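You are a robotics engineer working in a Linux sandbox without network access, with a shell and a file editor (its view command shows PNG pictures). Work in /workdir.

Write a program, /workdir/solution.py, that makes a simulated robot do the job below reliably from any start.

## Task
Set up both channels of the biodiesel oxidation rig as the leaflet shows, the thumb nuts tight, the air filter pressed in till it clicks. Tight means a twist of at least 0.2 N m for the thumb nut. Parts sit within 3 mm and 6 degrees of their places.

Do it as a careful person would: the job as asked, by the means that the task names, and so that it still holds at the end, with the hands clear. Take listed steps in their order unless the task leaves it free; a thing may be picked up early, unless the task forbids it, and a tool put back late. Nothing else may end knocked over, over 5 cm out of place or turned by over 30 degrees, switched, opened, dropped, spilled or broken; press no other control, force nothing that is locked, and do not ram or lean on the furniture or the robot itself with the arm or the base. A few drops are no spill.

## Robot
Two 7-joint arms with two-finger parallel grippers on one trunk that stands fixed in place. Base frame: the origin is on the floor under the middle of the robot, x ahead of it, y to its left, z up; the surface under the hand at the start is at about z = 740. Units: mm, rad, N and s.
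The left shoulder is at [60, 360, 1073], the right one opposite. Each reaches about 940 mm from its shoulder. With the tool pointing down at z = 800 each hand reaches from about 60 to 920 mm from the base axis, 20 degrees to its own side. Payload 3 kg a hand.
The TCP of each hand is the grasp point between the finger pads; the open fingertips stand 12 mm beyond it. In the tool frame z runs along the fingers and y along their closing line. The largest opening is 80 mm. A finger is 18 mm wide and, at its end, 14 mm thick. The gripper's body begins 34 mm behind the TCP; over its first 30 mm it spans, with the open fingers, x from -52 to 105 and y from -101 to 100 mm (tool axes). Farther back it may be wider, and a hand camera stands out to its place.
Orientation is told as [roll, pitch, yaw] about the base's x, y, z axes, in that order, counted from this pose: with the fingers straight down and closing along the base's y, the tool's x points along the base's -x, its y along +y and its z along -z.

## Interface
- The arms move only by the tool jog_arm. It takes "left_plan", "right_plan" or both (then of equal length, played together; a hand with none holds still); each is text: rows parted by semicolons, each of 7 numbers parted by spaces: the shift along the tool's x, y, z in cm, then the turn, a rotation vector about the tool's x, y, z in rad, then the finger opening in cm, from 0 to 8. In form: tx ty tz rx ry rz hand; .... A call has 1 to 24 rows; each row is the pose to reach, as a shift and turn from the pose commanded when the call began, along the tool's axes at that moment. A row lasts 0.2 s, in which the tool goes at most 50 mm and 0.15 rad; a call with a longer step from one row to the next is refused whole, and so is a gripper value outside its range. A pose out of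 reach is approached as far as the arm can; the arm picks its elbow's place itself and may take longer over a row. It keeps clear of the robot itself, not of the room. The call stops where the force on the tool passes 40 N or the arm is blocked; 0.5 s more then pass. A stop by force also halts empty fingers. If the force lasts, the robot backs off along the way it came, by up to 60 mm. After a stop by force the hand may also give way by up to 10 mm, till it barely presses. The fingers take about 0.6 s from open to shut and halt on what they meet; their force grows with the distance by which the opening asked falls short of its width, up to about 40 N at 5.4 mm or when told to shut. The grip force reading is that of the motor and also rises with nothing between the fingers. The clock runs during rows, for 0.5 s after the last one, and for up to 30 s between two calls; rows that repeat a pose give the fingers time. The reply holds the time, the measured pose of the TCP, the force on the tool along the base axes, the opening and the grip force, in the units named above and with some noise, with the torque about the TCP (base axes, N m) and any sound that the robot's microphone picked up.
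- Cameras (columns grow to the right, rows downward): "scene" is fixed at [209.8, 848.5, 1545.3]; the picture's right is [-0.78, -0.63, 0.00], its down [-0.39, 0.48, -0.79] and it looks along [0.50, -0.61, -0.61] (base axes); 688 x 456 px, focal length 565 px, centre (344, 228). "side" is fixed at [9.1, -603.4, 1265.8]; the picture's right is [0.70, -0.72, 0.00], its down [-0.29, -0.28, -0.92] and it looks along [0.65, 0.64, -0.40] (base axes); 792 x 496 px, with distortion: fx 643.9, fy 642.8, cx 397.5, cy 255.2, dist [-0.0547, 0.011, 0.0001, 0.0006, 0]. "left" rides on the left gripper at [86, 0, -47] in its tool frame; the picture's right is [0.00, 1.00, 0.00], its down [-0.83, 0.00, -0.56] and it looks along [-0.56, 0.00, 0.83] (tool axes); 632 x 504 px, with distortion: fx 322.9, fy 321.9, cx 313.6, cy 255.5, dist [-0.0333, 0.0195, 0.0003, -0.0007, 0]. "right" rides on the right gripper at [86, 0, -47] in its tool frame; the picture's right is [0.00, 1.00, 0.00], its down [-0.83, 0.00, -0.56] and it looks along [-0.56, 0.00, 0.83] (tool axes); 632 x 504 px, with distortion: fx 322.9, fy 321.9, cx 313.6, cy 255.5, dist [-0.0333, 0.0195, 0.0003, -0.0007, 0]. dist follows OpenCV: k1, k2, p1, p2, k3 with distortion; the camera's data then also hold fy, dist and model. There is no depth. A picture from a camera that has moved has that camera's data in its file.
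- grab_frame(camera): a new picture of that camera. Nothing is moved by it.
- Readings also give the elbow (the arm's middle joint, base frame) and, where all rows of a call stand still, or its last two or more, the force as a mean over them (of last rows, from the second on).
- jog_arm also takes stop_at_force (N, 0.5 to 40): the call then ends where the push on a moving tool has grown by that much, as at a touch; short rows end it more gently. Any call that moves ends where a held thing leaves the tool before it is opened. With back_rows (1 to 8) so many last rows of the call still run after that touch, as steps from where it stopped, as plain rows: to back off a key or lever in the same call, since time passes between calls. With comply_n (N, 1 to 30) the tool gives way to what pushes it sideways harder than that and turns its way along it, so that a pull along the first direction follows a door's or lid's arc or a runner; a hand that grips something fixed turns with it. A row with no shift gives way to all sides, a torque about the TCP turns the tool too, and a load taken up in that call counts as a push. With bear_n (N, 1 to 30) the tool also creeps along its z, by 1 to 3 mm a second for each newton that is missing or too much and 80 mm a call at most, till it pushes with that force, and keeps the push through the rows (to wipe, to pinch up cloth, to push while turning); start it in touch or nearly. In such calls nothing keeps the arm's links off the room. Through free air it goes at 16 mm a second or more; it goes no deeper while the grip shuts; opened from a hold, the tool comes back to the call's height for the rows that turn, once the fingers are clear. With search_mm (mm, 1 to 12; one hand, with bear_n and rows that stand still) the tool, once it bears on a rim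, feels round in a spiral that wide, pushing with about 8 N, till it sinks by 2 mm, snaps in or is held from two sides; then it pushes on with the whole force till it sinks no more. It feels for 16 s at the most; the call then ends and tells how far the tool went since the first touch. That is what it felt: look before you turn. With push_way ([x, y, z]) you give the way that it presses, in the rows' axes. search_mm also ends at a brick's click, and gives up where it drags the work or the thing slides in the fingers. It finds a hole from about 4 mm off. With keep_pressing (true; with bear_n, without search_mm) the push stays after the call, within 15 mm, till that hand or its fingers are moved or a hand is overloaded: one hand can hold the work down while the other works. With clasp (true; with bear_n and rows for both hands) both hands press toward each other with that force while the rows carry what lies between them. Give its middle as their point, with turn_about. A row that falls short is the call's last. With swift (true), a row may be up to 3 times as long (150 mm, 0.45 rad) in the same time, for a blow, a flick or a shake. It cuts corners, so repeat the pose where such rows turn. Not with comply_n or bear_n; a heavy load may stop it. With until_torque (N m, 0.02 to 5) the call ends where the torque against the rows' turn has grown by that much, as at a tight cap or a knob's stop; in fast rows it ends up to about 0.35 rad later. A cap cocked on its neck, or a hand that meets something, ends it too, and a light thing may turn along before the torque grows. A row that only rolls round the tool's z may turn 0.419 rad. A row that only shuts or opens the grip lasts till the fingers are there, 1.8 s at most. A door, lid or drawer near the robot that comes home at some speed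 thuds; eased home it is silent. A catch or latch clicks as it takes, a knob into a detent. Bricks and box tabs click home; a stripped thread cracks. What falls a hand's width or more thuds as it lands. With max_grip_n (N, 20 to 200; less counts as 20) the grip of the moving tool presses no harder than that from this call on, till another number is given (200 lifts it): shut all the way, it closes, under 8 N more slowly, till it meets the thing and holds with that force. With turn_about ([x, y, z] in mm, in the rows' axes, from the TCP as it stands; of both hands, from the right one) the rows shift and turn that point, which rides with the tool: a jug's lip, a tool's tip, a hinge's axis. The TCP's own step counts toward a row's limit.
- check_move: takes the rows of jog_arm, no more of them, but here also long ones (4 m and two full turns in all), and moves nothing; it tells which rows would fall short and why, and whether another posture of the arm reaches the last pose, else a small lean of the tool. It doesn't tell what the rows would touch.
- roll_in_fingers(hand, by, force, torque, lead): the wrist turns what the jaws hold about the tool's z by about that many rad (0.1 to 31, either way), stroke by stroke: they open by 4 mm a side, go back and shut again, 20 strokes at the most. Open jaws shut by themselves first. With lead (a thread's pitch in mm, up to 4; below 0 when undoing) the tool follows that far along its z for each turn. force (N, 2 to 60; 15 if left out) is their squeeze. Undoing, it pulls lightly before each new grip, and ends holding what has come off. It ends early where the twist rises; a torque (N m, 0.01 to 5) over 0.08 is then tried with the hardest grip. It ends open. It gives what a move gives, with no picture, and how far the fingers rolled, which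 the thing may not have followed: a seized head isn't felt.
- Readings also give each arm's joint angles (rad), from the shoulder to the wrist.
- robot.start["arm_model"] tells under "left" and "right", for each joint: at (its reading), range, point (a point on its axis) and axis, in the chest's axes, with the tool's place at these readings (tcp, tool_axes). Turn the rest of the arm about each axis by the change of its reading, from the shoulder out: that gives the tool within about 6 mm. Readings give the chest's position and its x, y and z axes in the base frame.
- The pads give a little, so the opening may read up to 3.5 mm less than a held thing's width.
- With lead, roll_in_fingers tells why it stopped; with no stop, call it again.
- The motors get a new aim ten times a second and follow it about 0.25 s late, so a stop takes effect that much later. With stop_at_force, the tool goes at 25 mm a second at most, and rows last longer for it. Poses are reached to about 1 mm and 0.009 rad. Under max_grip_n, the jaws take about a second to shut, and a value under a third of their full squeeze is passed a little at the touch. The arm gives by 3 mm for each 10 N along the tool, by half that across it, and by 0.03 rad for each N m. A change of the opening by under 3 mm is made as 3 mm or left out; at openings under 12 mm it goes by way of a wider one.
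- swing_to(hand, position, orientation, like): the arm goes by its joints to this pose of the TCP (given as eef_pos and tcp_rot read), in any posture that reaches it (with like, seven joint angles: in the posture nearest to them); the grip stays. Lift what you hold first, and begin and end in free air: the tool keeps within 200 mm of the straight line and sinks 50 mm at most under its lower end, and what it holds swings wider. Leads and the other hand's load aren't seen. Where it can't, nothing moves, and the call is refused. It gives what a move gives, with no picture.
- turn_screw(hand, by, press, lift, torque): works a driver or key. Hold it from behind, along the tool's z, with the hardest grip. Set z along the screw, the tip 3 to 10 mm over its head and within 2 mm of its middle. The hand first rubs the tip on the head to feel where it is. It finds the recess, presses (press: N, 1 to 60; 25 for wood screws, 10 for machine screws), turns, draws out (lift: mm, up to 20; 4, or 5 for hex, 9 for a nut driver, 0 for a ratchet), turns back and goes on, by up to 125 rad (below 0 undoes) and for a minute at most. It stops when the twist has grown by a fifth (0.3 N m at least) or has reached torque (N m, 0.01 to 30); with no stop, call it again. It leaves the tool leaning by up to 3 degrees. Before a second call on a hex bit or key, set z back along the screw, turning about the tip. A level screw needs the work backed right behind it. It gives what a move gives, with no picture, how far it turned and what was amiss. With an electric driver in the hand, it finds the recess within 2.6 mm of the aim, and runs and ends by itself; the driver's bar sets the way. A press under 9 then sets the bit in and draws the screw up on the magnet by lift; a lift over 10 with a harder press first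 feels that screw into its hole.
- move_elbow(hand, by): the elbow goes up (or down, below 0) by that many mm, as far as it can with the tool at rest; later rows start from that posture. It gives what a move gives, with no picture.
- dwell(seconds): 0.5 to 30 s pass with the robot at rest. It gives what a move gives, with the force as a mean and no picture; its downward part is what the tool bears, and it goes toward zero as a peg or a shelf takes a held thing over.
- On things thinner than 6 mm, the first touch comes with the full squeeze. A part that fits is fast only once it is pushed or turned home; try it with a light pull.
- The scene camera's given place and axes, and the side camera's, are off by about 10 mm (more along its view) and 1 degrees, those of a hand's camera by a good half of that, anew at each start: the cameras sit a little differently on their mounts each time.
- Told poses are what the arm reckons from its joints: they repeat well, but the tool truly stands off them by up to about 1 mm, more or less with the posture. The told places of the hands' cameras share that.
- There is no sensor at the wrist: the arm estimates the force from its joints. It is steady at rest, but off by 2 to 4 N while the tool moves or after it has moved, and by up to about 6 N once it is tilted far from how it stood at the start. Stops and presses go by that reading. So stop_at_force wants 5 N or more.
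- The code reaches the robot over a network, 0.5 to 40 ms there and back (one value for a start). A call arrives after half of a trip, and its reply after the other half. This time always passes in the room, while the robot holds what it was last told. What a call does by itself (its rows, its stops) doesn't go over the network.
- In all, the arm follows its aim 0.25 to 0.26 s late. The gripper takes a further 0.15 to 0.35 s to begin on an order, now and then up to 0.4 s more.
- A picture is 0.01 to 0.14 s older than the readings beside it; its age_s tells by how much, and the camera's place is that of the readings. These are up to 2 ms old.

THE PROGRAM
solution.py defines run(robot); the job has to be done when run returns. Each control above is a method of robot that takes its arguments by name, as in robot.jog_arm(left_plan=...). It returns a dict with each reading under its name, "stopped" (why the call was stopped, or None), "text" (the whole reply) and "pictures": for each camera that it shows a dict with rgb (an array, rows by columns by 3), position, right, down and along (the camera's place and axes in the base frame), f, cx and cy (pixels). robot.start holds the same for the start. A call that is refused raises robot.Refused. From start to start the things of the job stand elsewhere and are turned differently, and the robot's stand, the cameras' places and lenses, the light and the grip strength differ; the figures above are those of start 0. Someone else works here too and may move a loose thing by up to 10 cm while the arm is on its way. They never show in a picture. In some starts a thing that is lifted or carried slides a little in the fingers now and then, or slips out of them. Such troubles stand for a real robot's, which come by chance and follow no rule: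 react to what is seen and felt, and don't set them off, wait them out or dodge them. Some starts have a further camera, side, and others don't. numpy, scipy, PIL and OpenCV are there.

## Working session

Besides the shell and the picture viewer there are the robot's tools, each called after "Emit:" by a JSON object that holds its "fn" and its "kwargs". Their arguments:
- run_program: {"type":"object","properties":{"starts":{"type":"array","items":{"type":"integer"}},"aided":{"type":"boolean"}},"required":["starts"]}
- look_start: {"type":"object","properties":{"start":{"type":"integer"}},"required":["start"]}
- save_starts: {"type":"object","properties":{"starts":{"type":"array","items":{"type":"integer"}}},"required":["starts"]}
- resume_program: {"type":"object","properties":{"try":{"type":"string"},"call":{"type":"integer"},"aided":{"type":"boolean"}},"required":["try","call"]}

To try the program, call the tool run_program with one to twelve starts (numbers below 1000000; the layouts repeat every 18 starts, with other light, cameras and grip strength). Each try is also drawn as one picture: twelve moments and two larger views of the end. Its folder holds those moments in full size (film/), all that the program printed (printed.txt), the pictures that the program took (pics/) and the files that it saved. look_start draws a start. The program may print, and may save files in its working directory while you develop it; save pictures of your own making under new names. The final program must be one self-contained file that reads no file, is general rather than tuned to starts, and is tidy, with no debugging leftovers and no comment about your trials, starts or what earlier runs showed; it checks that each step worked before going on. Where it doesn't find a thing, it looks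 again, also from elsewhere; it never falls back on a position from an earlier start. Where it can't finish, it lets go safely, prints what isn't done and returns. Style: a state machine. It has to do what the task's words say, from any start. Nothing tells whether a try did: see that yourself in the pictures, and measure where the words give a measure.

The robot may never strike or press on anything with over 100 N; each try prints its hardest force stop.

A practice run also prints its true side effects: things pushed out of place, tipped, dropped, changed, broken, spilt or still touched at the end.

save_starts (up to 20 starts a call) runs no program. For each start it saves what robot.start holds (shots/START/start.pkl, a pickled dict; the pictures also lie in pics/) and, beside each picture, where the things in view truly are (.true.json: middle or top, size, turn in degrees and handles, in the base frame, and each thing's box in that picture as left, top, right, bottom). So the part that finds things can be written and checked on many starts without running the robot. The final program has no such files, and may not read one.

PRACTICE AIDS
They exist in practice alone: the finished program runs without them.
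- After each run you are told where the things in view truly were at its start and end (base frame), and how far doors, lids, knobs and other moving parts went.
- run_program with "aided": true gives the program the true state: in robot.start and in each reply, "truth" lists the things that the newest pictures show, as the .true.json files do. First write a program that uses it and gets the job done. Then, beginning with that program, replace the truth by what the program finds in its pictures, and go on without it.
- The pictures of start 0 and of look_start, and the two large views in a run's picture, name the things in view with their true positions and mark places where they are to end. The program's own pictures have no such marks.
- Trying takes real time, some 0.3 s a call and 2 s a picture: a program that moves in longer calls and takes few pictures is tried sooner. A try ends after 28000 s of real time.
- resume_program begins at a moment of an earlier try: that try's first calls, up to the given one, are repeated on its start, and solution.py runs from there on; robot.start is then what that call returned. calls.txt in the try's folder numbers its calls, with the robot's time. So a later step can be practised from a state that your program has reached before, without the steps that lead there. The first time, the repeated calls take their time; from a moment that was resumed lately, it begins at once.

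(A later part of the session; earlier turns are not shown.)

```bash
cd /workdir && cat src/a_vision.py
```

```text
import sys  # dev
from dataclasses import dataclass
from functools import cached_property

import cv2
import numpy as np
from scipy.optimize import least_squares
from scipy.spatial.transform import Rotation

UP = np.array([0.0, 0.0, 1.0])

# Hue (degrees), its tolerance, and the least and most saturation.
COLOURS = {"red": (0, 12, 0.25, 1.01), "orange": (21, 9, 0.35, 1.01), "yellow": (40, 10, 0.35, 1.01),
           "green": (139, 14, 0.24, 1.01), "glass": (162, 24, 0.045, 0.3), "sky": (202, 10, 0.2, 1.01),
           "blue": (221, 10, 0.33, 1.01)}


# ---------------------------------------------------------------- poses (4 x 4, mm)

def pose(x=0.0, y=0.0, z=0.0, yaw=0.0):
    c, s = np.cos(yaw), np.sin(yaw)
    return np.array([[c, -s, 0, x], [s, c, 0, y], [0, 0, 1, z], [0, 0, 0, 1.0]])


def twist(v):
    """The pose made of a shift and a rotation vector."""
    T = np.eye(4)
    T[:3, 3] = v[:3]
    T[:3, :3] = cv2.Rodrigues(np.array(v[3:], float))[0]
    return T


def untwist(T):
    return np.r_[T[:3, 3], Rotation.from_matrix(T[:3, :3]).as_rotvec()]


def turn(x=0.0, y=0.0, z=0.0):
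    return twist([0, 0, 0, x, y, z])


def inv(T):
    out = np.eye(4)
    out[:3, :3] = T[:3, :3].T
    out[:3, 3] = -T[:3, :3].T @ T[:3, 3]
    return out


def apply(T, points):
    return np.asarray(points, float) @ T[:3, :3].T + T[:3, 3]


def unit(v):
    return v / (np.linalg.norm(v, axis=-1, keepdims=True) + 1e-12)


def yaw_of(T):
    return float(np.arctan2(T[1, 0], T[0, 0]))


def lean_of(T):
    return float(np.arccos(np.clip(T[2, 2], -1, 1)))


def wrap(a):
    return (a + np.pi) % (2 * np.pi) - np.pi


# ---------------------------------------------------------------- shapes

class Shape:
    """A rigid thing as a camera sees it: sampled edges, and the solids that hide edges.

    An edge's sign is +1 where its outer side is the brighter one, -1 where it is the
    darker one and 0 where either may be.
    """

    def __init__(self, clear=False):
        self.clear = clear
        self.edges = []
        self.cylinders = []
        self.boxes = []
        self.colour, self.spots = None, np.zeros((0, 3))

    def paint(self, colour, spots):
        """Name the shape's colour, and points at which it shows from all sides."""
        self.colour, self.spots = colour, np.array(spots, float)

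    def add(self, other, T):
        """Take in another shape, set upright at a multiple of a quarter turn."""
        s = other.samples
        self.edges.append((np.c_[apply(T, s[:, :3]), s[:, 3:6] @ T[:3, :3].T, s[:, 6:9] @ T[:3, :3].T, s[:, 9:]], ""))
        for x, y, z0, z1, r in () if other.clear else other.cylinders:
            self.cylinders.append((*apply(T, (x, y, z0)), z1 + T[2, 3], r))
        for box in other.boxes:
            self.boxes.append(np.sort(apply(T, box.reshape(2, 3)), axis=0).ravel())

    def edge(self, points, along, outward, sign=0, radius=0.0, tag=""):
        n = len(points)
        self.edges.append((np.c_[points, np.broadcast_to(along, (n, 3)), np.broadcast_to(outward, (n, 3)),
                                 np.full(n, radius), np.full(n, sign)], tag))

    def circle(self, x, y, z, r, sign=0, start=0.0, end=2 * np.pi, tag=""):
        n = int(np.clip((end - start) * r / 2.0, 4 + 2 * (end - start), 48))
        a = start + (np.arange(n) + 0.5) / n * (end - start)
        out = np.c_[np.cos(a), np.sin(a), np.zeros(n)]
        self.edge(r * out + (x, y, z), np.cross(UP, out), out, sign, tag=tag)

    def line(self, a, b, outward=(0, 0, 0), sign=0, radius=0.0, tag=""):
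        a, b = np.array(a, float), np.array(b, float)
        n = int(np.clip(np.linalg.norm(b - a) / 2.0, 3, 22))
        self.edge(a + np.outer((np.arange(n) + 0.5) / n, b - a), unit(b - a), outward, sign, radius, tag)

    def rod(self, a, b, r, sign=0, tag=""):
        """The two outlines of a round bar."""
        self.line(a, b, sign=sign, radius=r, tag=tag)
        self.line(a, b, sign=sign, radius=-r, tag=tag)

    def cylinder(self, x, y, z0, z1, r, ends=(True, True), sign=0, tag=""):
        margin = min(1.5, (z1 - z0) / 4)
        self.rod((x, y, z0 + margin), (x, y, z1 - margin), r, sign, tag)
        for z, seen in zip((z0, z1), ends):
            if seen:
                self.circle(x, y, z, r, tag=tag)
        self.cylinders.append((x, y, z0, z1, r))

    def box(self, lo, hi, inset=2.0, foot=True, tag=""):
        lo, hi = np.array(lo, float), np.array(hi, float)
        for axis in range(3):
            u, v = (axis + 1) % 3, (axis + 2) % 3
            for cu in (lo, hi):
                for cv in (lo, hi):
                    a, b = np.zeros(3), np.zeros(3)
                    a[u] = b[u] = cu[u]
                    a[v] = b[v] = cv[v]
                    a[axis], b[axis] = lo[axis] + inset, hi[axis] - inset
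                    if foot or max(a[2], b[2]) > lo[2]:
                        self.line(a, b, tag=tag)
        self.boxes.append(np.r_[lo, hi])

    def done(self):
        self.samples = np.vstack([e for e, _ in self.edges]) if self.edges else np.zeros((0, 11))
        self.group = np.repeat(np.arange(len(self.edges)), [len(e) for e, _ in self.edges])
        self.tags = np.array([tag for _, tag in self.edges], str)[self.group]
        self.cylinders = np.array(self.cylinders, float).reshape(-1, 5)
        self.boxes = np.array(self.boxes, float).reshape(-1, 6)
        x, y, z0, z1, r = self.cylinders.T
        corners = np.vstack([self.samples[:, :3], self.boxes.reshape(-1, 3), np.c_[x - r, y - r, z0], np.c_[x + r, y + r, z1]])
        self.lo, self.hi = corners.min(0), corners.max(0)
        self.bounds = np.r_[self.lo, self.hi][None]
        self.girth = min(self.hi[:2] - self.lo[:2]) / 2
        self.middle, self.radius = (self.lo + self.hi) / 2, np.linalg.norm(self.hi - self.lo) / 2
        return self

    @cached_property
    def skin(self):
        """Points a few mm apart on the solids' surfaces."""
        def marks(a, b, step=5.0):
            return np.linspace(a, b, int(np.ceil((b - a) / step)) + 1)

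        points = []
        for box in self.boxes:
            p = np.stack(np.meshgrid(*map(marks, box[:3], box[3:])), -1).reshape(-1, 3)
            points.append(p[((p == box[:3]) | (p == box[3:])).any(1)])
        for x, y, z0, z1, r in self.cylinders:
            for radius, z in [(r, z) for z in marks(z0, z1, 8)] + [(q, z1) for q in marks(0, r, 7)[:-1]]:
                a = marks(0, 2 * np.pi, 3.5 / max(radius, 2))[1:]
                points.append(np.c_[x + radius * np.cos(a), y + radius * np.sin(a), np.full(len(a), z)])
        return np.vstack(points)

    def outline(self, eye):
        """Edge points, their directions and their outer sides, seen from eye."""
        s = self.samples
        side = unit(np.cross(s[:, 3:6], s[:, :3] - eye))
        radius = s[:, 9:10]
        outward = np.where(radius != 0, side * np.sign(radius), s[:, 6:9])
        return s[:, :3] + side * radius, s[:, 3:6], outward

    def hides(self, points, eye, grow):
        """Which points this shape, grown by so much, hides from eye."""
        d = eye - points
        d = np.where(np.abs(d) < 1e-9, 1e-9, d)

        def crossed(lo, hi):
            t0, t1 = (lo - grow - points) / d, (hi + grow - points) / d
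            near, far = np.minimum(t0, t1).max(-1), np.maximum(t0, t1).min(-1)
            return (near < far) & (far > 0) & (near < 1)

        hidden = crossed(self.lo, self.hi)
        if not hidden.any():
            return hidden
        points, d = points[hidden], d[hidden]
        x, y, z0, z1, r = self.cylinders.T[:, :, None]
        px, py = points[:, 0] - x, points[:, 1] - y
        a = d[:, 0] ** 2 + d[:, 1] ** 2
        b = px * d[:, 0] + py * d[:, 1]
        disc = b * b - a * (px * px + py * py - (r + grow) ** 2)
        root = np.sqrt(np.maximum(disc, 0))
        t0, t1 = (z0 - grow - points[:, 2]) / d[:, 2], (z1 + grow - points[:, 2]) / d[:, 2]
        near = np.maximum((-b - root) / a, np.minimum(t0, t1))
        far = np.minimum((-b + root) / a, np.maximum(t0, t1))
        hidden[hidden] = (((disc > 0) & (near < far) & (far > 0) & (near < 1)).any(0)
                          | crossed(self.boxes[:, None, :3], self.boxes[:, None, 3:]).any(0))
        return hidden


class Body:
    """A shape at a pose."""

    def __init__(self, shape, T):
        self.shape, self.T = shape, T

    @property
    def middle(self):
        return self.T[:3, :3] @ self.shape.middle + self.T[:3, 3]


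def finger_shape(gap):
    """The gripper in its tool frame, as far as it hides things."""
    s = Shape()
    for side in (-1, 1):
        for x, y0, y1, z0, z1 in ((10, -1, 16, -9, 13), (11, 4, 22, -20, -5), (12, 2, 28, -40, -16)):
            ys = sorted((side * (gap / 2 + y0), side * (gap / 2 + y1)))
            s.boxes.append((-x, ys[0], z0, x, ys[1], z1))
    s.boxes.append((-20, -101, -100, 20, 101, -34))
    return s.done()


# ---------------------------------------------------------------- pictures

class View:
    """A picture, with the pose that its camera had and the hand as it stood in the camera's frame."""

    def __init__(self, picture, T, hand):
        self.T, self.hand = T, hand
        self.rgb = np.asarray(picture["rgb"])
        self.image = cv2.GaussianBlur(self.rgb.astype(np.float32), (0, 0), 0.6)
        self.f = np.array([picture["f"], picture.get("fy", picture["f"])], float)
        self.c = np.array([picture["cx"], picture["cy"]], float)
        self.dist = np.array(picture.get("dist", np.zeros(5)), float)
        self.size = np.array(self.rgb.shape[1::-1])
        self.fields, self.masks = {}, {}

    @property
    def eye(self):
        return self.T[:3, 3]

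    def lens(self, q):
        """Pixels of points that are given in the camera's frame."""
        z = np.maximum(q[..., 2], 1.0)
        x, y = np.clip(q[..., 0] / z, -2, 2), np.clip(q[..., 1] / z, -2, 2)
        k1, k2, p1, p2, k3 = self.dist
        r = x * x + y * y
        s = 1 + r * (k1 + r * (k2 + r * k3))
        return np.stack([x * s + 2 * p1 * x * y + p2 * (r + 2 * x * x),
                         y * s + p1 * (r + 2 * y * y) + 2 * p2 * x * y], -1) * self.f + self.c

    def project(self, points):
        return self.lens(apply(inv(self.T), points))

    def rays(self, pixels):
        K = np.array([[self.f[0], 0, self.c[0]], [0, self.f[1], self.c[1]], [0, 0, 1]])
        xy = cv2.undistortPoints(np.array(pixels, float).reshape(-1, 1, 2), K, self.dist).reshape(-1, 2)
        return unit(np.c_[xy, np.ones(len(xy))] @ self.T[:3, :3].T)

    def on_level(self, pixels, z):
        d = self.rays(pixels)
        return self.eye + d * ((z - self.eye[2]) / np.minimum(d[:, 2], -1e-3))[:, None]

    def inside(self, pixels, margin=4):
        return ((pixels > margin) & (pixels < self.size - 1 - margin)).all(-1)

    def sample(self, pixels, image=None):
        image = self.image if image is None else image
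        pixels = np.asarray(pixels, np.float32)
        flat = pixels.reshape(-1, 2)
        rows = -(-len(flat) // 512)
        flat = np.resize(flat, (rows, 512, 2))
        out = cv2.remap(image, flat, None, cv2.INTER_LINEAR, borderMode=cv2.BORDER_REPLICATE)
        count = int(np.prod(pixels.shape[:-1]))
        return out.reshape((-1,) + image.shape[2:])[:count].reshape(pixels.shape[:-1] + image.shape[2:])

    def sees(self, points, scene, own=None, through_glass=True):
        """Which points lie in the picture with nothing of the scene in front of them."""
        seen = self.inside(self.project(points)) & ((points - self.eye) @ self.T[:3, 2] > 15)
        if not seen.any():
            return seen
        hand = Body(self.hand.shape, self.T @ self.hand.T)
        screens = [(hand, 0.7)] + [(b, -0.35) for b in scene if b is not own] + ([(own, -0.25)] if own else [])
        middles = np.array([body.middle for body, _ in screens]) - self.eye
        along = np.maximum(unit(points[seen] - self.eye) @ middles.T, 0).max(0)
        misses = np.sqrt(np.maximum((middles ** 2).sum(1) - along ** 2, 0))
        for (body, grow), miss in zip(screens, misses):
            if miss < body.shape.radius and not (body.shape.clear and through_glass) and seen.any():
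                back = inv(body.T)
                seen[seen] = ~body.shape.hides(apply(back, points[seen]), apply(back, self.eye), grow)
        return seen

    def edges_of(self, body, scene):
        """The body's visible edge samples: numbers, points (its own frame), pixels, normals."""
        points, along, outward = body.shape.outline(apply(inv(body.T), self.eye))
        index = np.flatnonzero(self.sees(apply(body.T, points), scene, body))
        points, along, outward = points[index], along[index], outward[index]
        M = inv(self.T) @ body.T
        pixels = self.lens(apply(M, points))
        step = self.lens(apply(M, points + 0.2 * along)) - pixels
        normals = unit(step)[:, ::-1] * (1, -1)
        side = ((self.lens(apply(M, points + 0.2 * outward)) - pixels) * normals).sum(1)
        normals[side < 0] *= -1
        scale = 0.2 * self.f[0] / np.maximum(apply(M, points)[:, 2], 1)
        keep = np.linalg.norm(step, axis=1) > 0.25 * scale
        return index[keep], points[keep], pixels[keep], normals[keep]

    def field(self, scale):
        """Edges of about that many pixels' width, as strength times (cos, sin) of twice their direction."""
        if scale not in self.fields:
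            image = cv2.GaussianBlur(self.image, (0, 0), 0.75 * scale)
            gx, gy = (cv2.Sobel(image, cv2.CV_32F, *d) * scale / 5 for d in ((1, 0), (0, 1)))
            light = 3 * (image.mean(2) + 20)
            doubled = np.dstack([(gx * gx - gy * gy).sum(2), 2 * (gx * gy).sum(2)]) / light[..., None]
            strength = np.linalg.norm(doubled, axis=2, keepdims=True)
            self.fields[scale] = doubled / (strength + 0.12)
        return self.fields[scale]

    def mask(self, colour):
        """Where the picture has this colour, once the grey of the room is made neutral."""
        if not self.masks:
            image = cv2.GaussianBlur(self.image, (0, 0), 0.9)
            pixels, cast = image[::4, ::4].reshape(-1, 3), np.ones(3)
            for tolerance in (0.3, 0.1, 0.06):
                q = pixels / cast
                grey = pixels[(np.ptp(q, axis=1) < tolerance * q.max(1)) & (q.max(1) > 50) & (q.max(1) < 235)]
                if len(grey):
                    cast = np.median(grey / grey.mean(1, keepdims=True), axis=0)
            hue, sat, value = cv2.split(cv2.cvtColor((image / cast).astype(np.float32), cv2.COLOR_RGB2HSV))
            for name, (middle, width, least, most) in COLOURS.items():
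                near = np.abs((hue - middle + 180) % 360 - 180) < width
                self.masks[name] = near & (sat > least) & (sat < most) & (value > 25)
            around = cv2.resize(cv2.medianBlur(value[::4, ::4].clip(0, 255).astype(np.uint8), 51), tuple(self.size))
            self.masks["black"] = (value < 0.78 * around) & (sat * value < 22)
        return self.masks[colour].astype(np.float32)

    def contrast(self, pixels, normals, signs, offsets):
        """Strength of an edge across each normal, at each of the offsets along it."""
        along = normals[:, None, ::-1] * (1, -1)
        line = pixels[:, None] + normals[:, None] * offsets[None, :, None]
        across = 0.75 * normals[:, None]
        outer = sum(self.sample(line + across + k * along) for k in (-1.2, 0, 1.2)) / 3
        inner = sum(self.sample(line - across + k * along) for k in (-1.2, 0, 1.2)) / 3
        step = outer - inner
        strength = np.linalg.norm(step, axis=2) / np.sqrt(3 * ((outer + inner).mean(2) / 2 + 20))
        return np.where(step.sum(2) * signs[:, None] < 0, 0.15 * strength, strength)

    def nearest_edges(self, pixels, normals, signs, reach):
        """For each sample the offset of the likeliest edge within reach, and a weight for it."""
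        offsets = np.arange(-reach - 0.5, reach + 0.75, 0.5)
        g = self.contrast(pixels, normals, signs, offsets)
        peak = (g[:, 1:-1] >= g[:, :-2]) & (g[:, 1:-1] > g[:, 2:])
        score = np.where(peak, np.sqrt(np.minimum(g[:, 1:-1], 3.0)), 0) * np.exp(-0.5 * (offsets[1:-1] / (0.8 * reach)) ** 2)
        k = score.argmax(1) + 1
        rows = np.arange(len(k))
        a, b, c = g[rows, k - 1], g[rows, k], g[rows, k + 1]
        found = offsets[k] + 0.25 * (a - c) / np.minimum(a - 2 * b + c, -1e-6)
        weight = np.clip((b - 0.22) / 0.6, 0, 1) * (score.max(1) > 0)
        return np.where(weight > 0, found, 0), weight


# ---------------------------------------------------------------- fitting shapes to pictures

class Unknown:
    """A pose that a fit may change, with the spread (mm, rad) of its first guess on each axis.

    It moves bodies and views. The axes are those of the body's or the camera's own frame,
    or of the frame given in it; a spread of zero holds an axis fixed.
    """

    def __init__(self, movers, spread, frame=None):
        self.movers = list(movers)
        self.spread = np.array(spread, float)
        self.frame = np.eye(4) if frame is None else frame
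        self.value = np.zeros(6)

    def change(self, step):
        self.value += step
        D = self.frame @ twist(step) @ inv(self.frame)
        for mover in self.movers:
            mover.T = mover.T @ D


def fit(views, bodies, unknowns, scene, reaches=(6, 4, 2.5, 2, 1.5, 1.5)):
    """Change the unknowns till the bodies' edges lie on the pictures' edges.

    Returns for each body the share of its visible edge samples that met an edge, and their number.
    """
    n = 6 * len(unknowns)
    spread = np.concatenate([u.spread for u in unknowns]) if unknowns else np.zeros(0)
    free = spread > 0
    nudges = [twist(d) for d in np.diag([0.01] * 3 + [1e-4] * 3)]
    for reach in reaches:
        rows, gaps, weights = [], [], []
        met, seen = np.zeros(len(bodies)), np.zeros(len(bodies))
        for view in views:
            for b, body in enumerate(bodies):
                index, points, pixels, normals = view.edges_of(body, scene)
                if not len(index):
                    continue
                gap, weight = view.nearest_edges(pixels, normals, body.shape.samples[index, 10], reach)
                met[b] += ((np.abs(gap) < 1.1) * np.minimum(3 * weight, 1)).sum()
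                seen[b] += len(index)
                M = inv(view.T) @ body.T
                J = np.zeros((len(index), n))
                for k, u in enumerate(unknowns):
                    moves_view = any(m is view for m in u.movers)
                    if moves_view or any(m is body for m in u.movers):
                        for axis in np.flatnonzero(u.spread):
                            D = u.frame @ nudges[axis] @ inv(u.frame)
                            moved = view.lens(apply(inv(D) @ M if moves_view else M @ D, points))
                            J[:, 6 * k + axis] = ((moved - pixels) * normals).sum(1) / (0.01 if axis < 3 else 1e-4)
                rows.append(J[:, free])
                gaps.append(gap)
                weights.append(weight)
        if not rows or not free.any():
            break
        J, gap, weight = np.vstack(rows), np.concatenate(gaps), np.concatenate(weights)
        value = np.concatenate([u.value for u in unknowns])[free]
        prior = 6.0 / spread[free] ** 2
        step = np.zeros(free.sum())
        for scale in (reach, 0.5 * reach, 0.35 * reach, 0.35 * reach):
            w = weight / (1 + ((gap - J @ step) / scale) ** 2) ** 1.5
            step = np.linalg.solve((J * w[:, None]).T @ J + np.diag(prior), J.T @ (w * gap) - prior * value)
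        full = np.zeros(n)
        full[free] = step
        for k, u in enumerate(unknowns):
            u.change(full[6 * k:6 * k + 6])
    return met / np.maximum(seen, 1), seen
```

```bash
cd /workdir && cat src/b_shapes.py src/c_finding.py; cat build.py rp.py off.py o10.py ed.py
```

```text
# ---------------------------------------------------------------- the rig and its parts
# Sizes in mm. The rig's origin is on the bench between the wells, x to the back, y to channel A.
# A part's origin is on its main axis at its lowest point.

DECK = 55.0
WELL_Y, POST_Y, RING_Y, PORT_X, PORT_Y = 42.0, 77.0, 117.0, 50.0, 35.0
AIR_X, PROBE_X = 50.0, -38.0


def rig_shape():
    s = Shape()
    s.boxes.append((-60, -153, 0, 70, 153, DECK))
    s.line((-60, -72, DECK), (-60, 72, DECK), tag="front")
    s.line((70, -72, DECK), (70, 72, DECK), (1, 0, 0), 1, tag="back")
    s.circle(AIR_X, 0, DECK, 3.0, 1, tag="air")
    s.circle(PROBE_X, 0, DECK, 2.3, 1, tag="probe")
    for side in (1, -1):
        s.line((-56, side * 76, DECK - 0.6), (66, side * 76, DECK - 0.6), (0, side, 0), 1, tag="seam")
        s.circle(0, side * WELL_Y, DECK, 20.4, 1, tag="well")
        s.circle(0, side * RING_Y, DECK + 7, 25.6, -1, tag="ring")
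        s.circle(0, side * RING_Y, DECK + 8, 30, 1, tag="ring")
        s.circle(0, side * RING_Y, DECK, 30, 1, tag="ring")
        s.circle(0, side * RING_Y, DECK, 25.6, -1, tag="ring")
        for a in np.linspace(0, 2 * np.pi, 40, endpoint=False):
            s.cylinders.append((27.8 * np.cos(a), side * RING_Y + 27.8 * np.sin(a), DECK, DECK + 7.5, 2.4))
        s.cylinder(0, side * POST_Y, DECK, 125, 6.5, (False, True), tag="post")
        s.cylinder(0, side * POST_Y, 125, 151.2, 4, (False, False), tag="stud")
        s.circle(0, side * POST_Y, 152.3, 3.1, tag="stud top")
        s.cylinder(PORT_X, side * PORT_Y, DECK, 123.4, 4.9, (False, False), tag="pipe")
        s.cylinder(PORT_X, side * PORT_Y, 123.4, 141.4, 7.4, tag="port")
        s.circle(PORT_X, side * PORT_Y, 140.8, 3.2, 1, tag="port hole")
    s.paint("black", [(x, y, DECK) for x in (-10, 10) for y in (-WELL_Y, WELL_Y)])
    return s.done()


def sleeve_shape():
    s = Shape()
    s.cylinder(0, 0, 1, 46, 20, (True, False), tag="body")
    s.cylinder(0, 0, 46, 58, 23, tag="flange")
    s.circle(0, 0, 58, 17.5, tag="bore")
    return s.done()


def glass_shape(r, height):
    s = Shape(clear=True)
    s.cylinder(0, 0, 0.4, height - 0.3, r - 0.15, tag="wall")
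    s.circle(0, 0, height - 0.3, r - 2, tag="bore")
    s.circle(0, 0, height - 16, r + 0.2, tag="band")
    s.circle(0, 0, height - 13, r + 0.2, tag="band")
    s.paint("glass", [(0, 0, z) for z in np.linspace(0.4, 0.9, 8) * height])
    return s.done()


def plate(s, r, ear, ear_r, z0, z1):
    """A drop-shaped plate whose ear lies on the x axis."""
    a = np.arccos((r - ear_r) / ear)
    for z in (z0, z1):
        s.circle(0, 0, z, r, start=a, end=2 * np.pi - a, tag="round")
        s.circle(ear, 0, z, ear_r, start=-a, end=a, tag="ear")
        for side in (1, -1):
            n = np.array([np.cos(a), side * np.sin(a), 0])
            s.line(n * r + (0, 0, z), n * ear_r + (ear, 0, z), n, tag="flank")
    for t in np.linspace(0, 1, 9):
        s.cylinders.append((t * ear, 0, z0, z1, r + t * (ear_r - r)))


def cover_shape():
    s = Shape()
    plate(s, 26.85, 40, 8.85, 7, 15)
    s.circle(40, 0, 15, 4.4, tag="ear hole")
    s.circle(-9, 0, 15, 6.3, 1, tag="hole")
    s.cylinder(12, 0, 15, 23, 6.4, tag="boss")
    s.circle(12, 0, 22.6, 3.25, 1, tag="boss hole")
    s.cylinder(0, 0, 0, 7, 21, (True, False), tag="spigot")
    s.paint("blue", [(x, y, 15) for x, y in ((-21, 0), (-8, 17), (-8, -17), (10, 16), (10, -16), (28, 6), (28, -6))])
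    return s.done()


def head_shape():
    s = Shape()
    plate(s, 18.85, 35, 8.85, 7, 15)
    s.circle(35, 0, 15, 4.4, tag="ear hole")
    s.circle(7, 0, 15, 3.35, 1, tag="hole")
    s.circle(-7, 0, 15, 3.35, 1, tag="hole")
    s.cylinder(0, 0, 0, 7, 12, (True, False), tag="spigot")
    s.paint("red", [(x, y, 15) for x, y in ((-14, 0), (0, 12), (0, -12), (14, 8), (14, -8), (24, 0))])
    return s.done()


def nut_shape():
    s = Shape()
    s.cylinder(0, 0, 4, 14, 13, tag="knurl")
    s.cylinder(0, 0, 0, 4, 8, (True, False), tag="collar")
    s.circle(0, 0, 14, 4, 1, tag="hole")
    s.paint("black", [(x, y, 11) for x, y in ((7, 0), (-7, 0), (0, 7), (0, -7))])
    return s.done()


def lance_shape():
    """The long leg on the z axis, the short one 50 mm along x."""
    s = Shape()
    s.cylinder(0, 0, 0, 105, 2.9, (True, False), tag="long leg")
    s.cylinder(50, 0, 93, 105, 2.9, (True, False), tag="short leg")
    for x in (0, 50):
        s.cylinder(x, 0, 105, 111.5, 4.85, tag="collar")
        s.cylinder(x, 0, 111.5, 130, 2.9, (False, False), tag="neck")
    s.box((14, -5.8, 132.6), (36, 5.8, 146.8), tag="block")
    s.boxes += [(-2, -2.9, 130, 13, 2.9, 142), (37, -2.9, 130, 52, 2.9, 142)]
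    s.paint("green", [(x, 0, 140) for x in (19, 25, 31)] + [(0, 0, 108), (50, 0, 108)])
    return s.done()


def bridge_shape():
    s = Shape()
    for x in (-28, 28):
        s.cylinder(x, 0, 0, 14, 3, (True, False), tag="leg")
        s.cylinder(x, 0, 14, 20, 4.85, tag="collar")
        s.cylinder(x, 0, 20, 39, 2.8, (False, False), tag="neck")
    s.box((-11.7, -5.8, 41.5), (11.7, 5.8, 55.6), tag="block")
    s.boxes += [(-30, -2.8, 39, -13, 2.8, 51), (13, -2.8, 39, 30, 2.8, 51)]
    s.paint("yellow", [(x, 0, 48.5) for x in (-7, 0, 7)] + [(-28, 0, 17), (28, 0, 17)])
    return s.done()


def electrode_shape():
    s = Shape()
    s.cylinder(0, 0, 0, 58, 5.9, (True, False), tag="shaft")
    s.cylinder(0, 0, 58, 82.5, 8.9, tag="cap")
    s.circle(0, 0, 84, 7.5, tag="top")
    s.paint("black", [(0, 0, z) for z in (42, 50, 58, 66)])
    return s.done()


def probe_shape():
    s = Shape()
    s.cylinder(0, 0, 0.5, 36, 1.9, (True, False), tag="shaft")
    s.cylinder(0, 0, 36, 64.5, 7, tag="cap")
    s.circle(0, 0, 66, 5.5, tag="top")
    s.paint("orange", [(0, 0, z) for z in (42, 51, 60)])
    return s.done()


def filter_shape():
    s = Shape()
    s.cylinder(0, 0, 1.5, 12, 2.8, (True, False), tag="shaft")
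    s.cylinder(0, 0, 12.5, 56, 11, tag="cap")
    s.circle(0, 0, 26, 11, tag="band")
    s.circle(0, 0, 44, 11, tag="band")
    s.circle(0, 0, 58, 9, tag="top")
    s.paint("sky", [(0, 0, z) for z in (16, 22, 28, 34)])
    return s.done()


def rack_shape(depth, width):
    s = Shape()
    s.box((-depth / 2, -width / 2, 0), (depth / 2, width / 2, 42), foot=False, tag="rack")
    return s.done()


SHAPES = {"rig": rig_shape(), "sleeve": sleeve_shape(), "tube": glass_shape(16, 120),
          "cup": glass_shape(25, 70), "cover": cover_shape(), "head": head_shape(), "nut": nut_shape(),
          "lance": lance_shape(), "bridge": bridge_shape(), "electrode": electrode_shape(),
          "probe": probe_shape(), "filter": filter_shape(),
          "glass rack": rack_shape(76, 204), "electrode rack": rack_shape(80, 210)}

# What each rack holds, and where in its own frame.
SLOTS = {"glass rack": [("lance", pose(-21.5, -83.5, 5)), ("lance", pose(-21.5, -41.5, 5)),
                        ("tube", pose(-1, 5.5, 6)), ("tube", pose(-1, 65.5, 6))],
         "electrode rack": [("bridge", pose(30, 55, 28, np.pi / 2)), ("bridge", pose(30, -45, 28, np.pi / 2)),
                            ("electrode", pose(-20, 85, 6)), ("electrode", pose(-20, 35, 6)),
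                            ("probe", pose(-20, -20, 6)), ("filter", pose(-20, -75, 30))]}


def full_rack(name):
    """A rack with all that it holds, in the colour of its first two parts."""
    s = Shape()
    s.add(SHAPES[name], np.eye(4))
    for kind, slot in SLOTS[name]:
        s.add(SHAPES[kind], slot)
    first = [(SHAPES[kind], slot) for kind, slot in SLOTS[name][:2]]
    s.paint(first[0][0].colour, np.vstack([apply(slot, shape.spots) for shape, slot in first]))
    return s.done()


# ---------------------------------------------------------------- searching pictures for a shape

def grid(half, step, heights=(0.0,)):
    line = np.arange(-np.ceil(half / step), np.ceil(half / step) + 1) * step
    return np.stack(np.meshgrid(line, line, heights), -1).reshape(-1, 3)


def shifted_pixels(view, points, shifts):
    """Where the points show for each of the small shifts."""
    pixels = view.project(points)
    slopes = np.stack([view.project(points + d) - view.project(points - d) for d in 5 * np.eye(3)]) / 10
    return (pixels.ravel() + shifts @ slopes.reshape(3, -1)).reshape(len(shifts), -1, 2)


def colour_match(views, body, scene, shifts=np.zeros((1, 3))):
    """For each shift of the body, the share of its spots that have its colour."""
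    if body.shape.colour is None:
        return np.ones(len(shifts))
    total, count = np.zeros(len(shifts)), 0
    for view in views:
        spots = apply(body.T, body.shape.spots)
        spots = spots[view.sees(spots, [b for b in scene if b is not body], through_glass=body.shape.colour != "glass")]
        if len(spots):
            total += view.sample(shifted_pixels(view, spots, shifts), view.mask(body.shape.colour)).sum(1)
            count += len(spots)
    return total / max(count, 1)


def edge_match(views, body, scene, shifts, step):
    """For each shift of the body, how well its edges lie along the pictures' edges."""
    total, count = np.zeros(len(shifts)), 0
    for view in views:
        _, points, _, normals = view.edges_of(body, scene)
        if len(points) < 10:
            continue
        some = np.linspace(0, len(points) - 1, min(len(points), 90)).astype(int)
        points, (nx, ny) = apply(body.T, points[some]), normals[some].T
        scale = 0.5 * step * view.f[0] / np.linalg.norm(points.mean(0) - view.eye)
        field = view.field(float(np.clip(2 ** np.round(np.log2(scale)), 1, 4)))
        found = view.sample(shifted_pixels(view, points, shifts), field)
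        total += found.reshape(len(shifts), -1) @ np.c_[nx * nx - ny * ny, 2 * nx * ny].ravel()
        count += len(points)
    return total / max(count, 50)


def has_colour(views, shape, place, turns, shifts):
    """Whether the shape's colour shows anywhere round this place."""
    if shape.colour is None:
        return True
    spots = apply(turns[0], shape.spots.mean(0)) + place + shifts
    for view in views:
        pixels = view.project(spots)
        pixels = pixels[view.inside(pixels)]
        if len(pixels) and view.sample(pixels, view.mask(shape.colour)).sum() > 1.5:
            return True
    return False


def guesses(views, shape, scene, places, turns, shifts, step):
    """The two best shifts of each turn at each place, as (score, pose), the best first."""
    found = []
    for place in places:
        for T in turns if has_colour(views, shape, place, turns, shifts) else ():
            body = Body(shape, pose(*place) @ T)
            colour = colour_match(views, body, scene, shifts)
            some = shifts[colour > 0.3]
            if len(some):
                score = edge_match(views, body, scene, some, step) * np.minimum(0.4 + colour[colour > 0.3], 1)
                for _ in range(2):
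                    best = some[score.argmax()]
                    found.append((score.max(), pose(*best) @ body.T))
                    score[np.linalg.norm(some - best, axis=1) < 20] = 0
    return sorted(found, key=lambda guess: -guess[0])


def seek(views, shape, scene, places, turns, half, step, spread, count=1, heights=(0.0,), allowed=None):
    """Up to count bodies of this shape, each within half of one of the places, with their fits' shares."""
    tried, found = [], []
    for score, T in guesses(views, shape, scene, places, turns, grid(half, step, heights), step):
        if len(tried) >= 2 * count + 1 or score < 0.08:
            break
        body = Body(shape, T)
        if any(np.linalg.norm((T - other)[:3, 3]) < 8 and np.linalg.norm((T - other)[:3, :3]) < 0.6 for other in tried) \
                or (allowed and not allowed(body)):
            continue
        tried.append(T)
        (share,), (seen,) = fit(views, [body], [Unknown([body], spread)], scene, (2 * step, 1.5 * step, 3, 2, 1.5))
        if seen > 25 and colour_match(views, body, scene)[0] > 0.3:
            found.append((share, body))
    best = []
    for share, body in sorted(found, key=lambda pair: -pair[0]):
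        if all(np.linalg.norm((body.T - other.T)[:2, 3]) > 24 for _, other in best):
            best.append((share, body))
    return best[:count]
#!/usr/bin/env python3
"""build.py [--stop kind,side] [--resume RUN CALL [STATE]] [--extra file]"""
import sys, glob, pickle, base64
a=sys.argv[1:]; stop=None; res=None; extra=''
if '--stop' in a: k,s=a[a.index('--stop')+1].split(','); stop=(k,int(s))
if '--resume' in a:
    i=a.index('--resume'); run,call=a[i+1],int(a[i+2]); want=a[i+3] if len(a)>i+3 and not a[i+3].startswith('--') else None
    f=open(f'runs/{run}/states.pkl','rb')
    while True:
        n,state,blob=pickle.load(f)
        if n==call and want in (None,state): res=(n,state,base64.b64encode(blob).decode()); print('resume at',n,state); break
if '--extra' in a: extra=open(a[a.index('--extra')+1]).read()
src=''.join(open(f).read() for f in sorted(glob.glob('src/[a-f]_*.py')))
src+=open('dev/rec.py').read()+'\nDEV_STOP=%r\nDEV_RESUME=%r\n'%(stop,res)+open('dev/main.py').read()+extra
compile(src,'solution.py','exec'); open('solution.py','w').write(src)
# offline replay helpers
from off import *
import io
from show import reps
_G=globals()
class Replay:
    Refused=Exception
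    def __init__(s,R,n): s.R,s.n=R,n
    def __getattr__(s,name):
        def call(**kw):
            s.n+=1
            while s.R[s.n][0]!=name: s.n+=1
            return s.reply(s.n)
        return call
    def reply(s,n):
        o=dict(s.R[n][2]); o['pictures']={c:dict(p,rgb=cv2.imdecode(p['rgb'],1)) for c,p in o['pictures'].items()}; return o
def states(run):
    out=[]; f=open(f'runs/{run}/states.pkl','rb')
    while True:
        try: out.append(pickle.load(f))
        except EOFError: return out
_cache={}
def load(run,call,state=None):
    """the job as it was at the last state entry at or before this call"""
    run=run.replace('.','_start')
    if run not in _cache: _cache[run]=(reps(run),states(run))
    R,S=_cache[run]
    n,name,blob=[s for s in S if s[0]<=call and state in (None,s[1])][-1]
    rob=Replay(R,n)
    class U(pickle.Unpickler):
        def persistent_load(s,p): return {"robot": lambda: rob, "class": lambda: _G[p[1]], "shape": lambda: SHAPES[p[1]], "kind": lambda: KINDS[p[1]], "none": lambda: None}[p[0]]()
    job=U(io.BytesIO(blob)).load(); job.state_name=name
    return job
def view_at(run,call):
    job=load(run,call-1); rob=job.robot; o=rob.reply(call); name=list(o['pictures'])[0]
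    arm=job.arms[1 if name=='left' else -1]
    arm.gap=next(rob.R[k][2][name+'_finger_gap'] for k in range(call,-1,-1) if name+'_finger_gap' in rob.R[k][2])
    rob.n=call-1
    return job,arm,job.look(arm)
def note(*w):
    if VERB and w[0]!='STATE': print(*["%.2f"%x if isinstance(x,float) else x for x in w])
VERB=False
import off; off.note=note
# offline helpers
import pickle, json, time, sys, re, numpy as np, cv2, glob
from lib_dev import sheet, st
for f in sorted(glob.glob('src/[a-z]_*.py')): exec(compile(open(f).read(),f,'exec'))
np.set_printoptions(precision=2,suppress=True,linewidth=200)
def replies(run):
    out=[]; f=open(f'runs/{run}/replies.pkl','rb')
    while True:
        try: n,kw,o=pickle.load(f)
        except EOFError: break
        for p in o['pictures'].values(): p['rgb']=cv2.imdecode(p['rgb'],1)
        out.append((n,kw,o))
    return out
class Fake:
    def __init__(s,start): s.start=start
def draw(v,bodies,scene,s=2,crop=None):
    im=cv2.resize(v.rgb,None,fx=s,fy=s,interpolation=cv2.INTER_CUBIC); U=[np.zeros((0,2))]
    for b in bodies:
        i,_,px,_=v.edges_of(b,scene); U.append(px)
        for u in px: cv2.circle(im,tuple(int(x) for x in (u+.5)*s*16-8),14 if s<3 else 20,(255,0,255),-1,cv2.LINE_AA,4)
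    U=np.vstack(U)
    if crop and len(U):
        lo=np.maximum((U.min(0)-crop)*s,0).astype(int); hi=((U.max(0)+crop)*s).astype(int); im=im[lo[1]:hi[1],lo[0]:hi[0]]
    return im
import rp
from rp import *
rp.VERB=True
ims=[]
for run,call in (('012.16',250),('012.16',253),('012.16',236),('012.17',None)):
    if call is None: continue
    R=reps(run.replace('.','_start'))
    while R[call][0]!='grab_frame': call-=1
    job=load(run,call-1); job.robot.n=call-1; job.arm.gap=11.3
    V=[]; look=job.look
    job.look=lambda *a:(V.append(look(*a)),V[-1])[1]
    job.see_held(job.bench.hosts(*job.todo[0])); v=V[0]; p=job.part
    c=v.project(p.T[:3,3]); s=10
    x0,y0=int(c[0]-30),int(c[1]-30)
    raw=cv2.resize(v.rgb,None,fx=s,fy=s,interpolation=cv2.INTER_CUBIC)[y0*s:(y0+70)*s,x0*s:(x0+60)*s]
    im=draw(v,[p]+job.bench.hosts(*job.todo[0]),job.bench.scene(),s)[y0*s:(y0+70)*s,x0*s:(x0+60)*s]
    ims.append(np.vstack([raw,im])); print(call,job.off_seat(), untwist(job.held@DOWN))
cv2.imwrite('v/a.png',np.hstack(ims)[...,::-1])
def sub(f,a,b,n=1):
    f='src/'+{'a':'a_vision','b':'b_shapes','c':'c_finding','d':'d_arm','e':'e_planning','f':'f_job'}[f]+'.py' if len(f)==1 else f
    s=open(f).read(); assert s.count(a)>=1,(f,a); assert n==0 or s.count(a)==1,('many',f,a); open(f,'w').write(s.replace(a,b))
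def between(f,a,b,new):
    """replace from marker a up to (not including) marker b"""
    f='src/'+{'a':'a_vision','b':'b_shapes','c':'c_finding','d':'d_arm','e':'e_planning','f':'f_job'}[f]+'.py' if len(f)==1 else f
    s=open(f).read(); i=s.index(a); j=s.index(b,i+1) if b else len(s); open(f,'w').write(s[:i]+new+s[j:])
```

```bash
cd /workdir && sed -i "s/for run,call in (('012.16',250),('012.16',253),('012.16',236),('012.17',None)):/for run,call in (('012.16',250),('012.16',253)):/" o10.py && rm -f v/a.png && python3 o10.py 2>&1 | tail -12; cat nt.sh lg.sh sum.sh slips.py show.py dev/rec.py dev/main.py dev/nonuts.py; ls runs/012_start16
```

```text
look [-0.16  0.24  0.03 -0.84 -0.72  0.36] [0.78 0.97 0.33 0.93] [315.  66.  36. 113.] [-0.1 -0.1  0.   0.  -0.   0. ]
in hand 0.81 0.80 [ 0.03 -0.01  0.05 -0.12 -0.28 -0.93] [  0.01  -0.     0.98  -0.35 -22.98  -0.53] 
250 [ -0.09  -0.65 117.08] [ 25.66   0.69 143.05  -0.    -0.    -0.  ]
look [-0.18  0.18 -0.01 -0.55 -0.81  0.43] [0.79 0.93 0.3  0.88] [321.  61.  34. 115.] [-0.16  0.1  -0.   -0.   -0.   -0.  ]
in hand 0.81 0.76 [-0.01 -0.01 -0.08  0.5   2.37  0.  ] [-0.06 -0.01  0.22 -0.52 25.23 -2.43] 
253 [ -0.38  -0.27 105.85] [ 26.02   0.61 143.1   -0.     0.    -0.  ]
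#!/bin/bash
# nt.sh run.start [from-pattern] : compact notes
f=runs/${1/./_start}/notes.txt
sed -n "/${2:-=== }/,\$p" $f | grep -v -e PRINT -e ' -- ' ${3:+-e "$3"} | sed -e 's/  */ /g' -e 's/\[ /[/g' -e 's/ \]/]/g' -e 's/(\(0\.[0-9][0-9]\)[0-9]*)/\1/' -e 's/-0\. /0 /g;s/ 0\. / 0 /g' | cut -c1-220
#!/bin/bash
# lg.sh run.start arm from to : compact log
f=runs/${1/./_start}/log.txt
o=left; [ $2 = left ] && o=right
sed -n "/^#$3 /,/^#$(( $4 + 1 )) /p" $f | grep -v -e "^$o" -e '^chest' -e '^$' -e STOPPED -e 'joint' -e elbow -e 'picture' | sed -e "s/^$2_//" | tr '\n' ' ' | sed 's/#/\n#/g' | cut -c1-520; echo
#!/bin/bash
# sum.sh run : events
for d in runs/$1_start*; do echo "## $d: $(awk '/^===/{s=$2 $3} /SETBACK/{printf "%s%s@%s:%s ", (s!=p?s:""), "", $1, $4; p=s} /SLID/{printf "[slid %s@%s] ", s, $1}' $d/notes.txt | tr -d "[]'()" | cut -c1-600)"; done
import sys,glob,re,numpy as np
from show import reps
for d in sorted(sum([glob.glob(f'runs/{r}_start*') for r in sys.argv[1:]],[])):
    if 'left the tool' not in open(d+'/log.txt').read(): continue
    R=reps(d[5:]); steps=[(int(m[2]),m[1]) for m in re.finditer(r"=== \[\((.*?)\)\] call (\d+)",open(d+'/notes.txt').read())]
    for n,(name,kw,o) in R.items():
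        if o.get('stopped') and 'left the tool' in o['stopped']:
            a='left' if 'left_plan' in kw else 'right'; k=n-1
            while a+'_eef_pos' not in R[k][2]: k-=1
            p0,p1=np.array(R[k][2][a+'_eef_pos']),np.array(o[a+'_eef_pos'])
            print(d[5:],n,[s for c,s in steps if c<=n][-1],a,'from',p0,'moved',(p1-p0).round(),'dt %.1f'%(o['time_s']-R[k][2]['time_s']),o['stopped'][11:18],'of',kw[a+'_plan'].count(';')+1,'gap',o[a+'_finger_gap'],o.get('heard'))
# show.py out cols scale crop run.start:call,call ...
import sys,re,pickle,cv2,numpy as np
from lib_dev import sheet
def reps(r):
    out=[]; f=open(f'runs/{r}/replies.pkl','rb')
    while True:
        try: out.append(pickle.load(f))
        except EOFError: break
    n0=int(re.search(r'#(\d+)',open(f'runs/{r}/log.txt').read())[1])-1
    return {n0+i:o for i,o in enumerate(out)}
if __name__=='__main__':
  out,cols,s,crop=sys.argv[1],int(sys.argv[2]),float(sys.argv[3]),sys.argv[4]
  ims=[];L=[]
  for a in sys.argv[5:]:
    r,cs=a.split(':'); R=reps(r.replace('.','_start'))
    for c in cs.split(','):
        im=cv2.imdecode(list(R[int(c)][2]['pictures'].values())[0]['rgb'],1)
        if crop!='-':
            x0,y0,x1,y1=map(int,crop.split(',')); im=im[y0:y1,x0:x1]
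        ims.append(im); L.append(r+':'+c)
  sheet(ims,cols,out,s,flip=False,labels=L)


# ================================================================ dev recorder
import pickle, time as _time


class Recorder:
    def __init__(self, robot):
        self._r = robot; self.start = robot.start; self.Refused = robot.Refused; self.n = 0; self.t = robot.start.get("time_s", 0)
        self.log = open("log.txt", "w"); self.f = open("replies.pkl", "wb"); self._dump("start", {}, robot.start)

    def _dump(self, name, kw, o):
        o = dict(o); P = {}
        for c, p in o.get("pictures", {}).items():
            if c in ("left", "right"):
                p = dict(p); p["rgb"] = cv2.imencode(".png", np.asarray(p["rgb"]))[1]; P[c] = p
        o["pictures"] = P
        pickle.dump((name, kw, o), self.f); self.f.flush()

    def __getattr__(self, name):
        def call(**kw):
            self.n += 1
            self.log.write("\n#%d %s %s\n" % (self.n, name, {k: (v if not isinstance(v, str) or len(v) < 20 else "%d rows ..%s" % (v.count(";") + 1, v.split(";")[-1])) for k, v in kw.items()}))
            o = getattr(self._r, name)(**kw)
            self.t = o.get("time_s", self.t)
            self.log.write(o.get("text", "") + "\nSTOPPED=%s KEYS=%s\n" % (o.get("stopped"), [k for k in o if not k.startswith(("left_", "right_", "chest")) and k not in ("text", "stopped", "time_s", "pictures")])); self.log.flush()
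            self._dump(name, kw, o)
            return o
        return call

import io, base64, traceback
np.set_printoptions(precision=2, suppress=True, linewidth=220)
_G = globals(); _N = None; _R = None


class _P(pickle.Pickler):
    def persistent_id(self, o):
        if isinstance(o, Recorder): return ("robot",)
        if isinstance(o, type) and _G.get(o.__name__) is o: return ("class", o.__name__)
        if isinstance(o, Shape):
            for k, v in SHAPES.items():
                if v is o: return ("shape", k)
        if isinstance(o, Kind):
            for k, v in KINDS.items():
                if v is o: return ("kind", k)
        if isinstance(o, View): return ("none",)
        if isinstance(o, dict) and "pictures" in o and o["pictures"]: return ("none",)


class _U(pickle.Unpickler):
    def persistent_load(self, p):
        return {"robot": lambda: _R, "class": lambda: _G[p[1]], "shape": lambda: SHAPES[p[1]], "kind": lambda: KINDS[p[1]], "none": lambda: None}[p[0]]()


def note(*w):
    if w[0] == "STATE":
        job = w[2]
        b = io.BytesIO(); _P(b, 4).dump(job)
        with open("states.pkl", "ab") as f: pickle.dump((_R.n, w[1], b.getvalue()), f)
        if w[1] == "choose":
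            _N.write("=== %s call %d t=%.0f\n" % (job.todo[:1], _R.n, _R.t)); _N.flush()
            if job.todo and (job.todo[0] == DEV_STOP): job.todo = []
            return
        w = ("--", w[1])
    _N.write("%4d " % _R.n + " ".join("%.2f" % x if isinstance(x, float) else str(x) for x in w).replace("np.float64", "").replace("array", "") + "\n"); _N.flush()


def print(*w):
    import builtins
    _N.write("PRINT " + " ".join(map(str, w)) + "\n"); _N.flush()
    _G["_np"] = _G.get("_np", 0) + 1
    if _G["_np"] <= 2: builtins.print(*w)


def run(robot):
    global _N, _R
    _R = Recorder(robot); _N = open("notes.txt", "w")
    try:
        if DEV_RESUME:
            n, state, blob = DEV_RESUME
            _R.n = n
            job = _U(io.BytesIO(base64.b64decode(blob))).load()
            for k, v in vars(Job(_Blank(robot))).items():
                if not hasattr(job, k): setattr(job, k, v)
            job.run(getattr(job, state))
        else:
            Job(_R).run()
    except Exception:
        _N.write(traceback.format_exc()); _N.flush(); print(traceback.format_exc()[-600:])


class _Blank:
    def __init__(self, robot):
        p = dict(position=[0, 0, 0], right=[1, 0, 0], down=[0, 1, 0], along=[0, 0, 1])
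        self.start = dict(robot.start, pictures=dict(left=p, right=p), arm_model={n: dict(point=[[0, 0, 0]]) for n in ("left", "right")})
        for n in ("left", "right"):
            for k, v in (("_eef_pos", [0, 0, 0]), ("_tcp_rot", [0, 0, 0]), ("_finger_gap", 0), ("_force", [0, 0, 0]), ("_grasp_force", 0)): self.start.setdefault(n + k, v)
        self.start.setdefault("chest position", [0, 0, 0])

_choose = Job.choose
def choose(self):
    while self.todo and self.todo[0][0] == "nut":
        p = Part("nut", self.bench.seat(*self.todo[0])); p.step = self.todo.pop(0); self.bench.parts.append(p)
    return _choose(self)
Job.choose = choose
calls.txt
film
film.png
log.txt
notes.txt
pics
printed.txt
replies.pkl
solution.py
states.pkl
```

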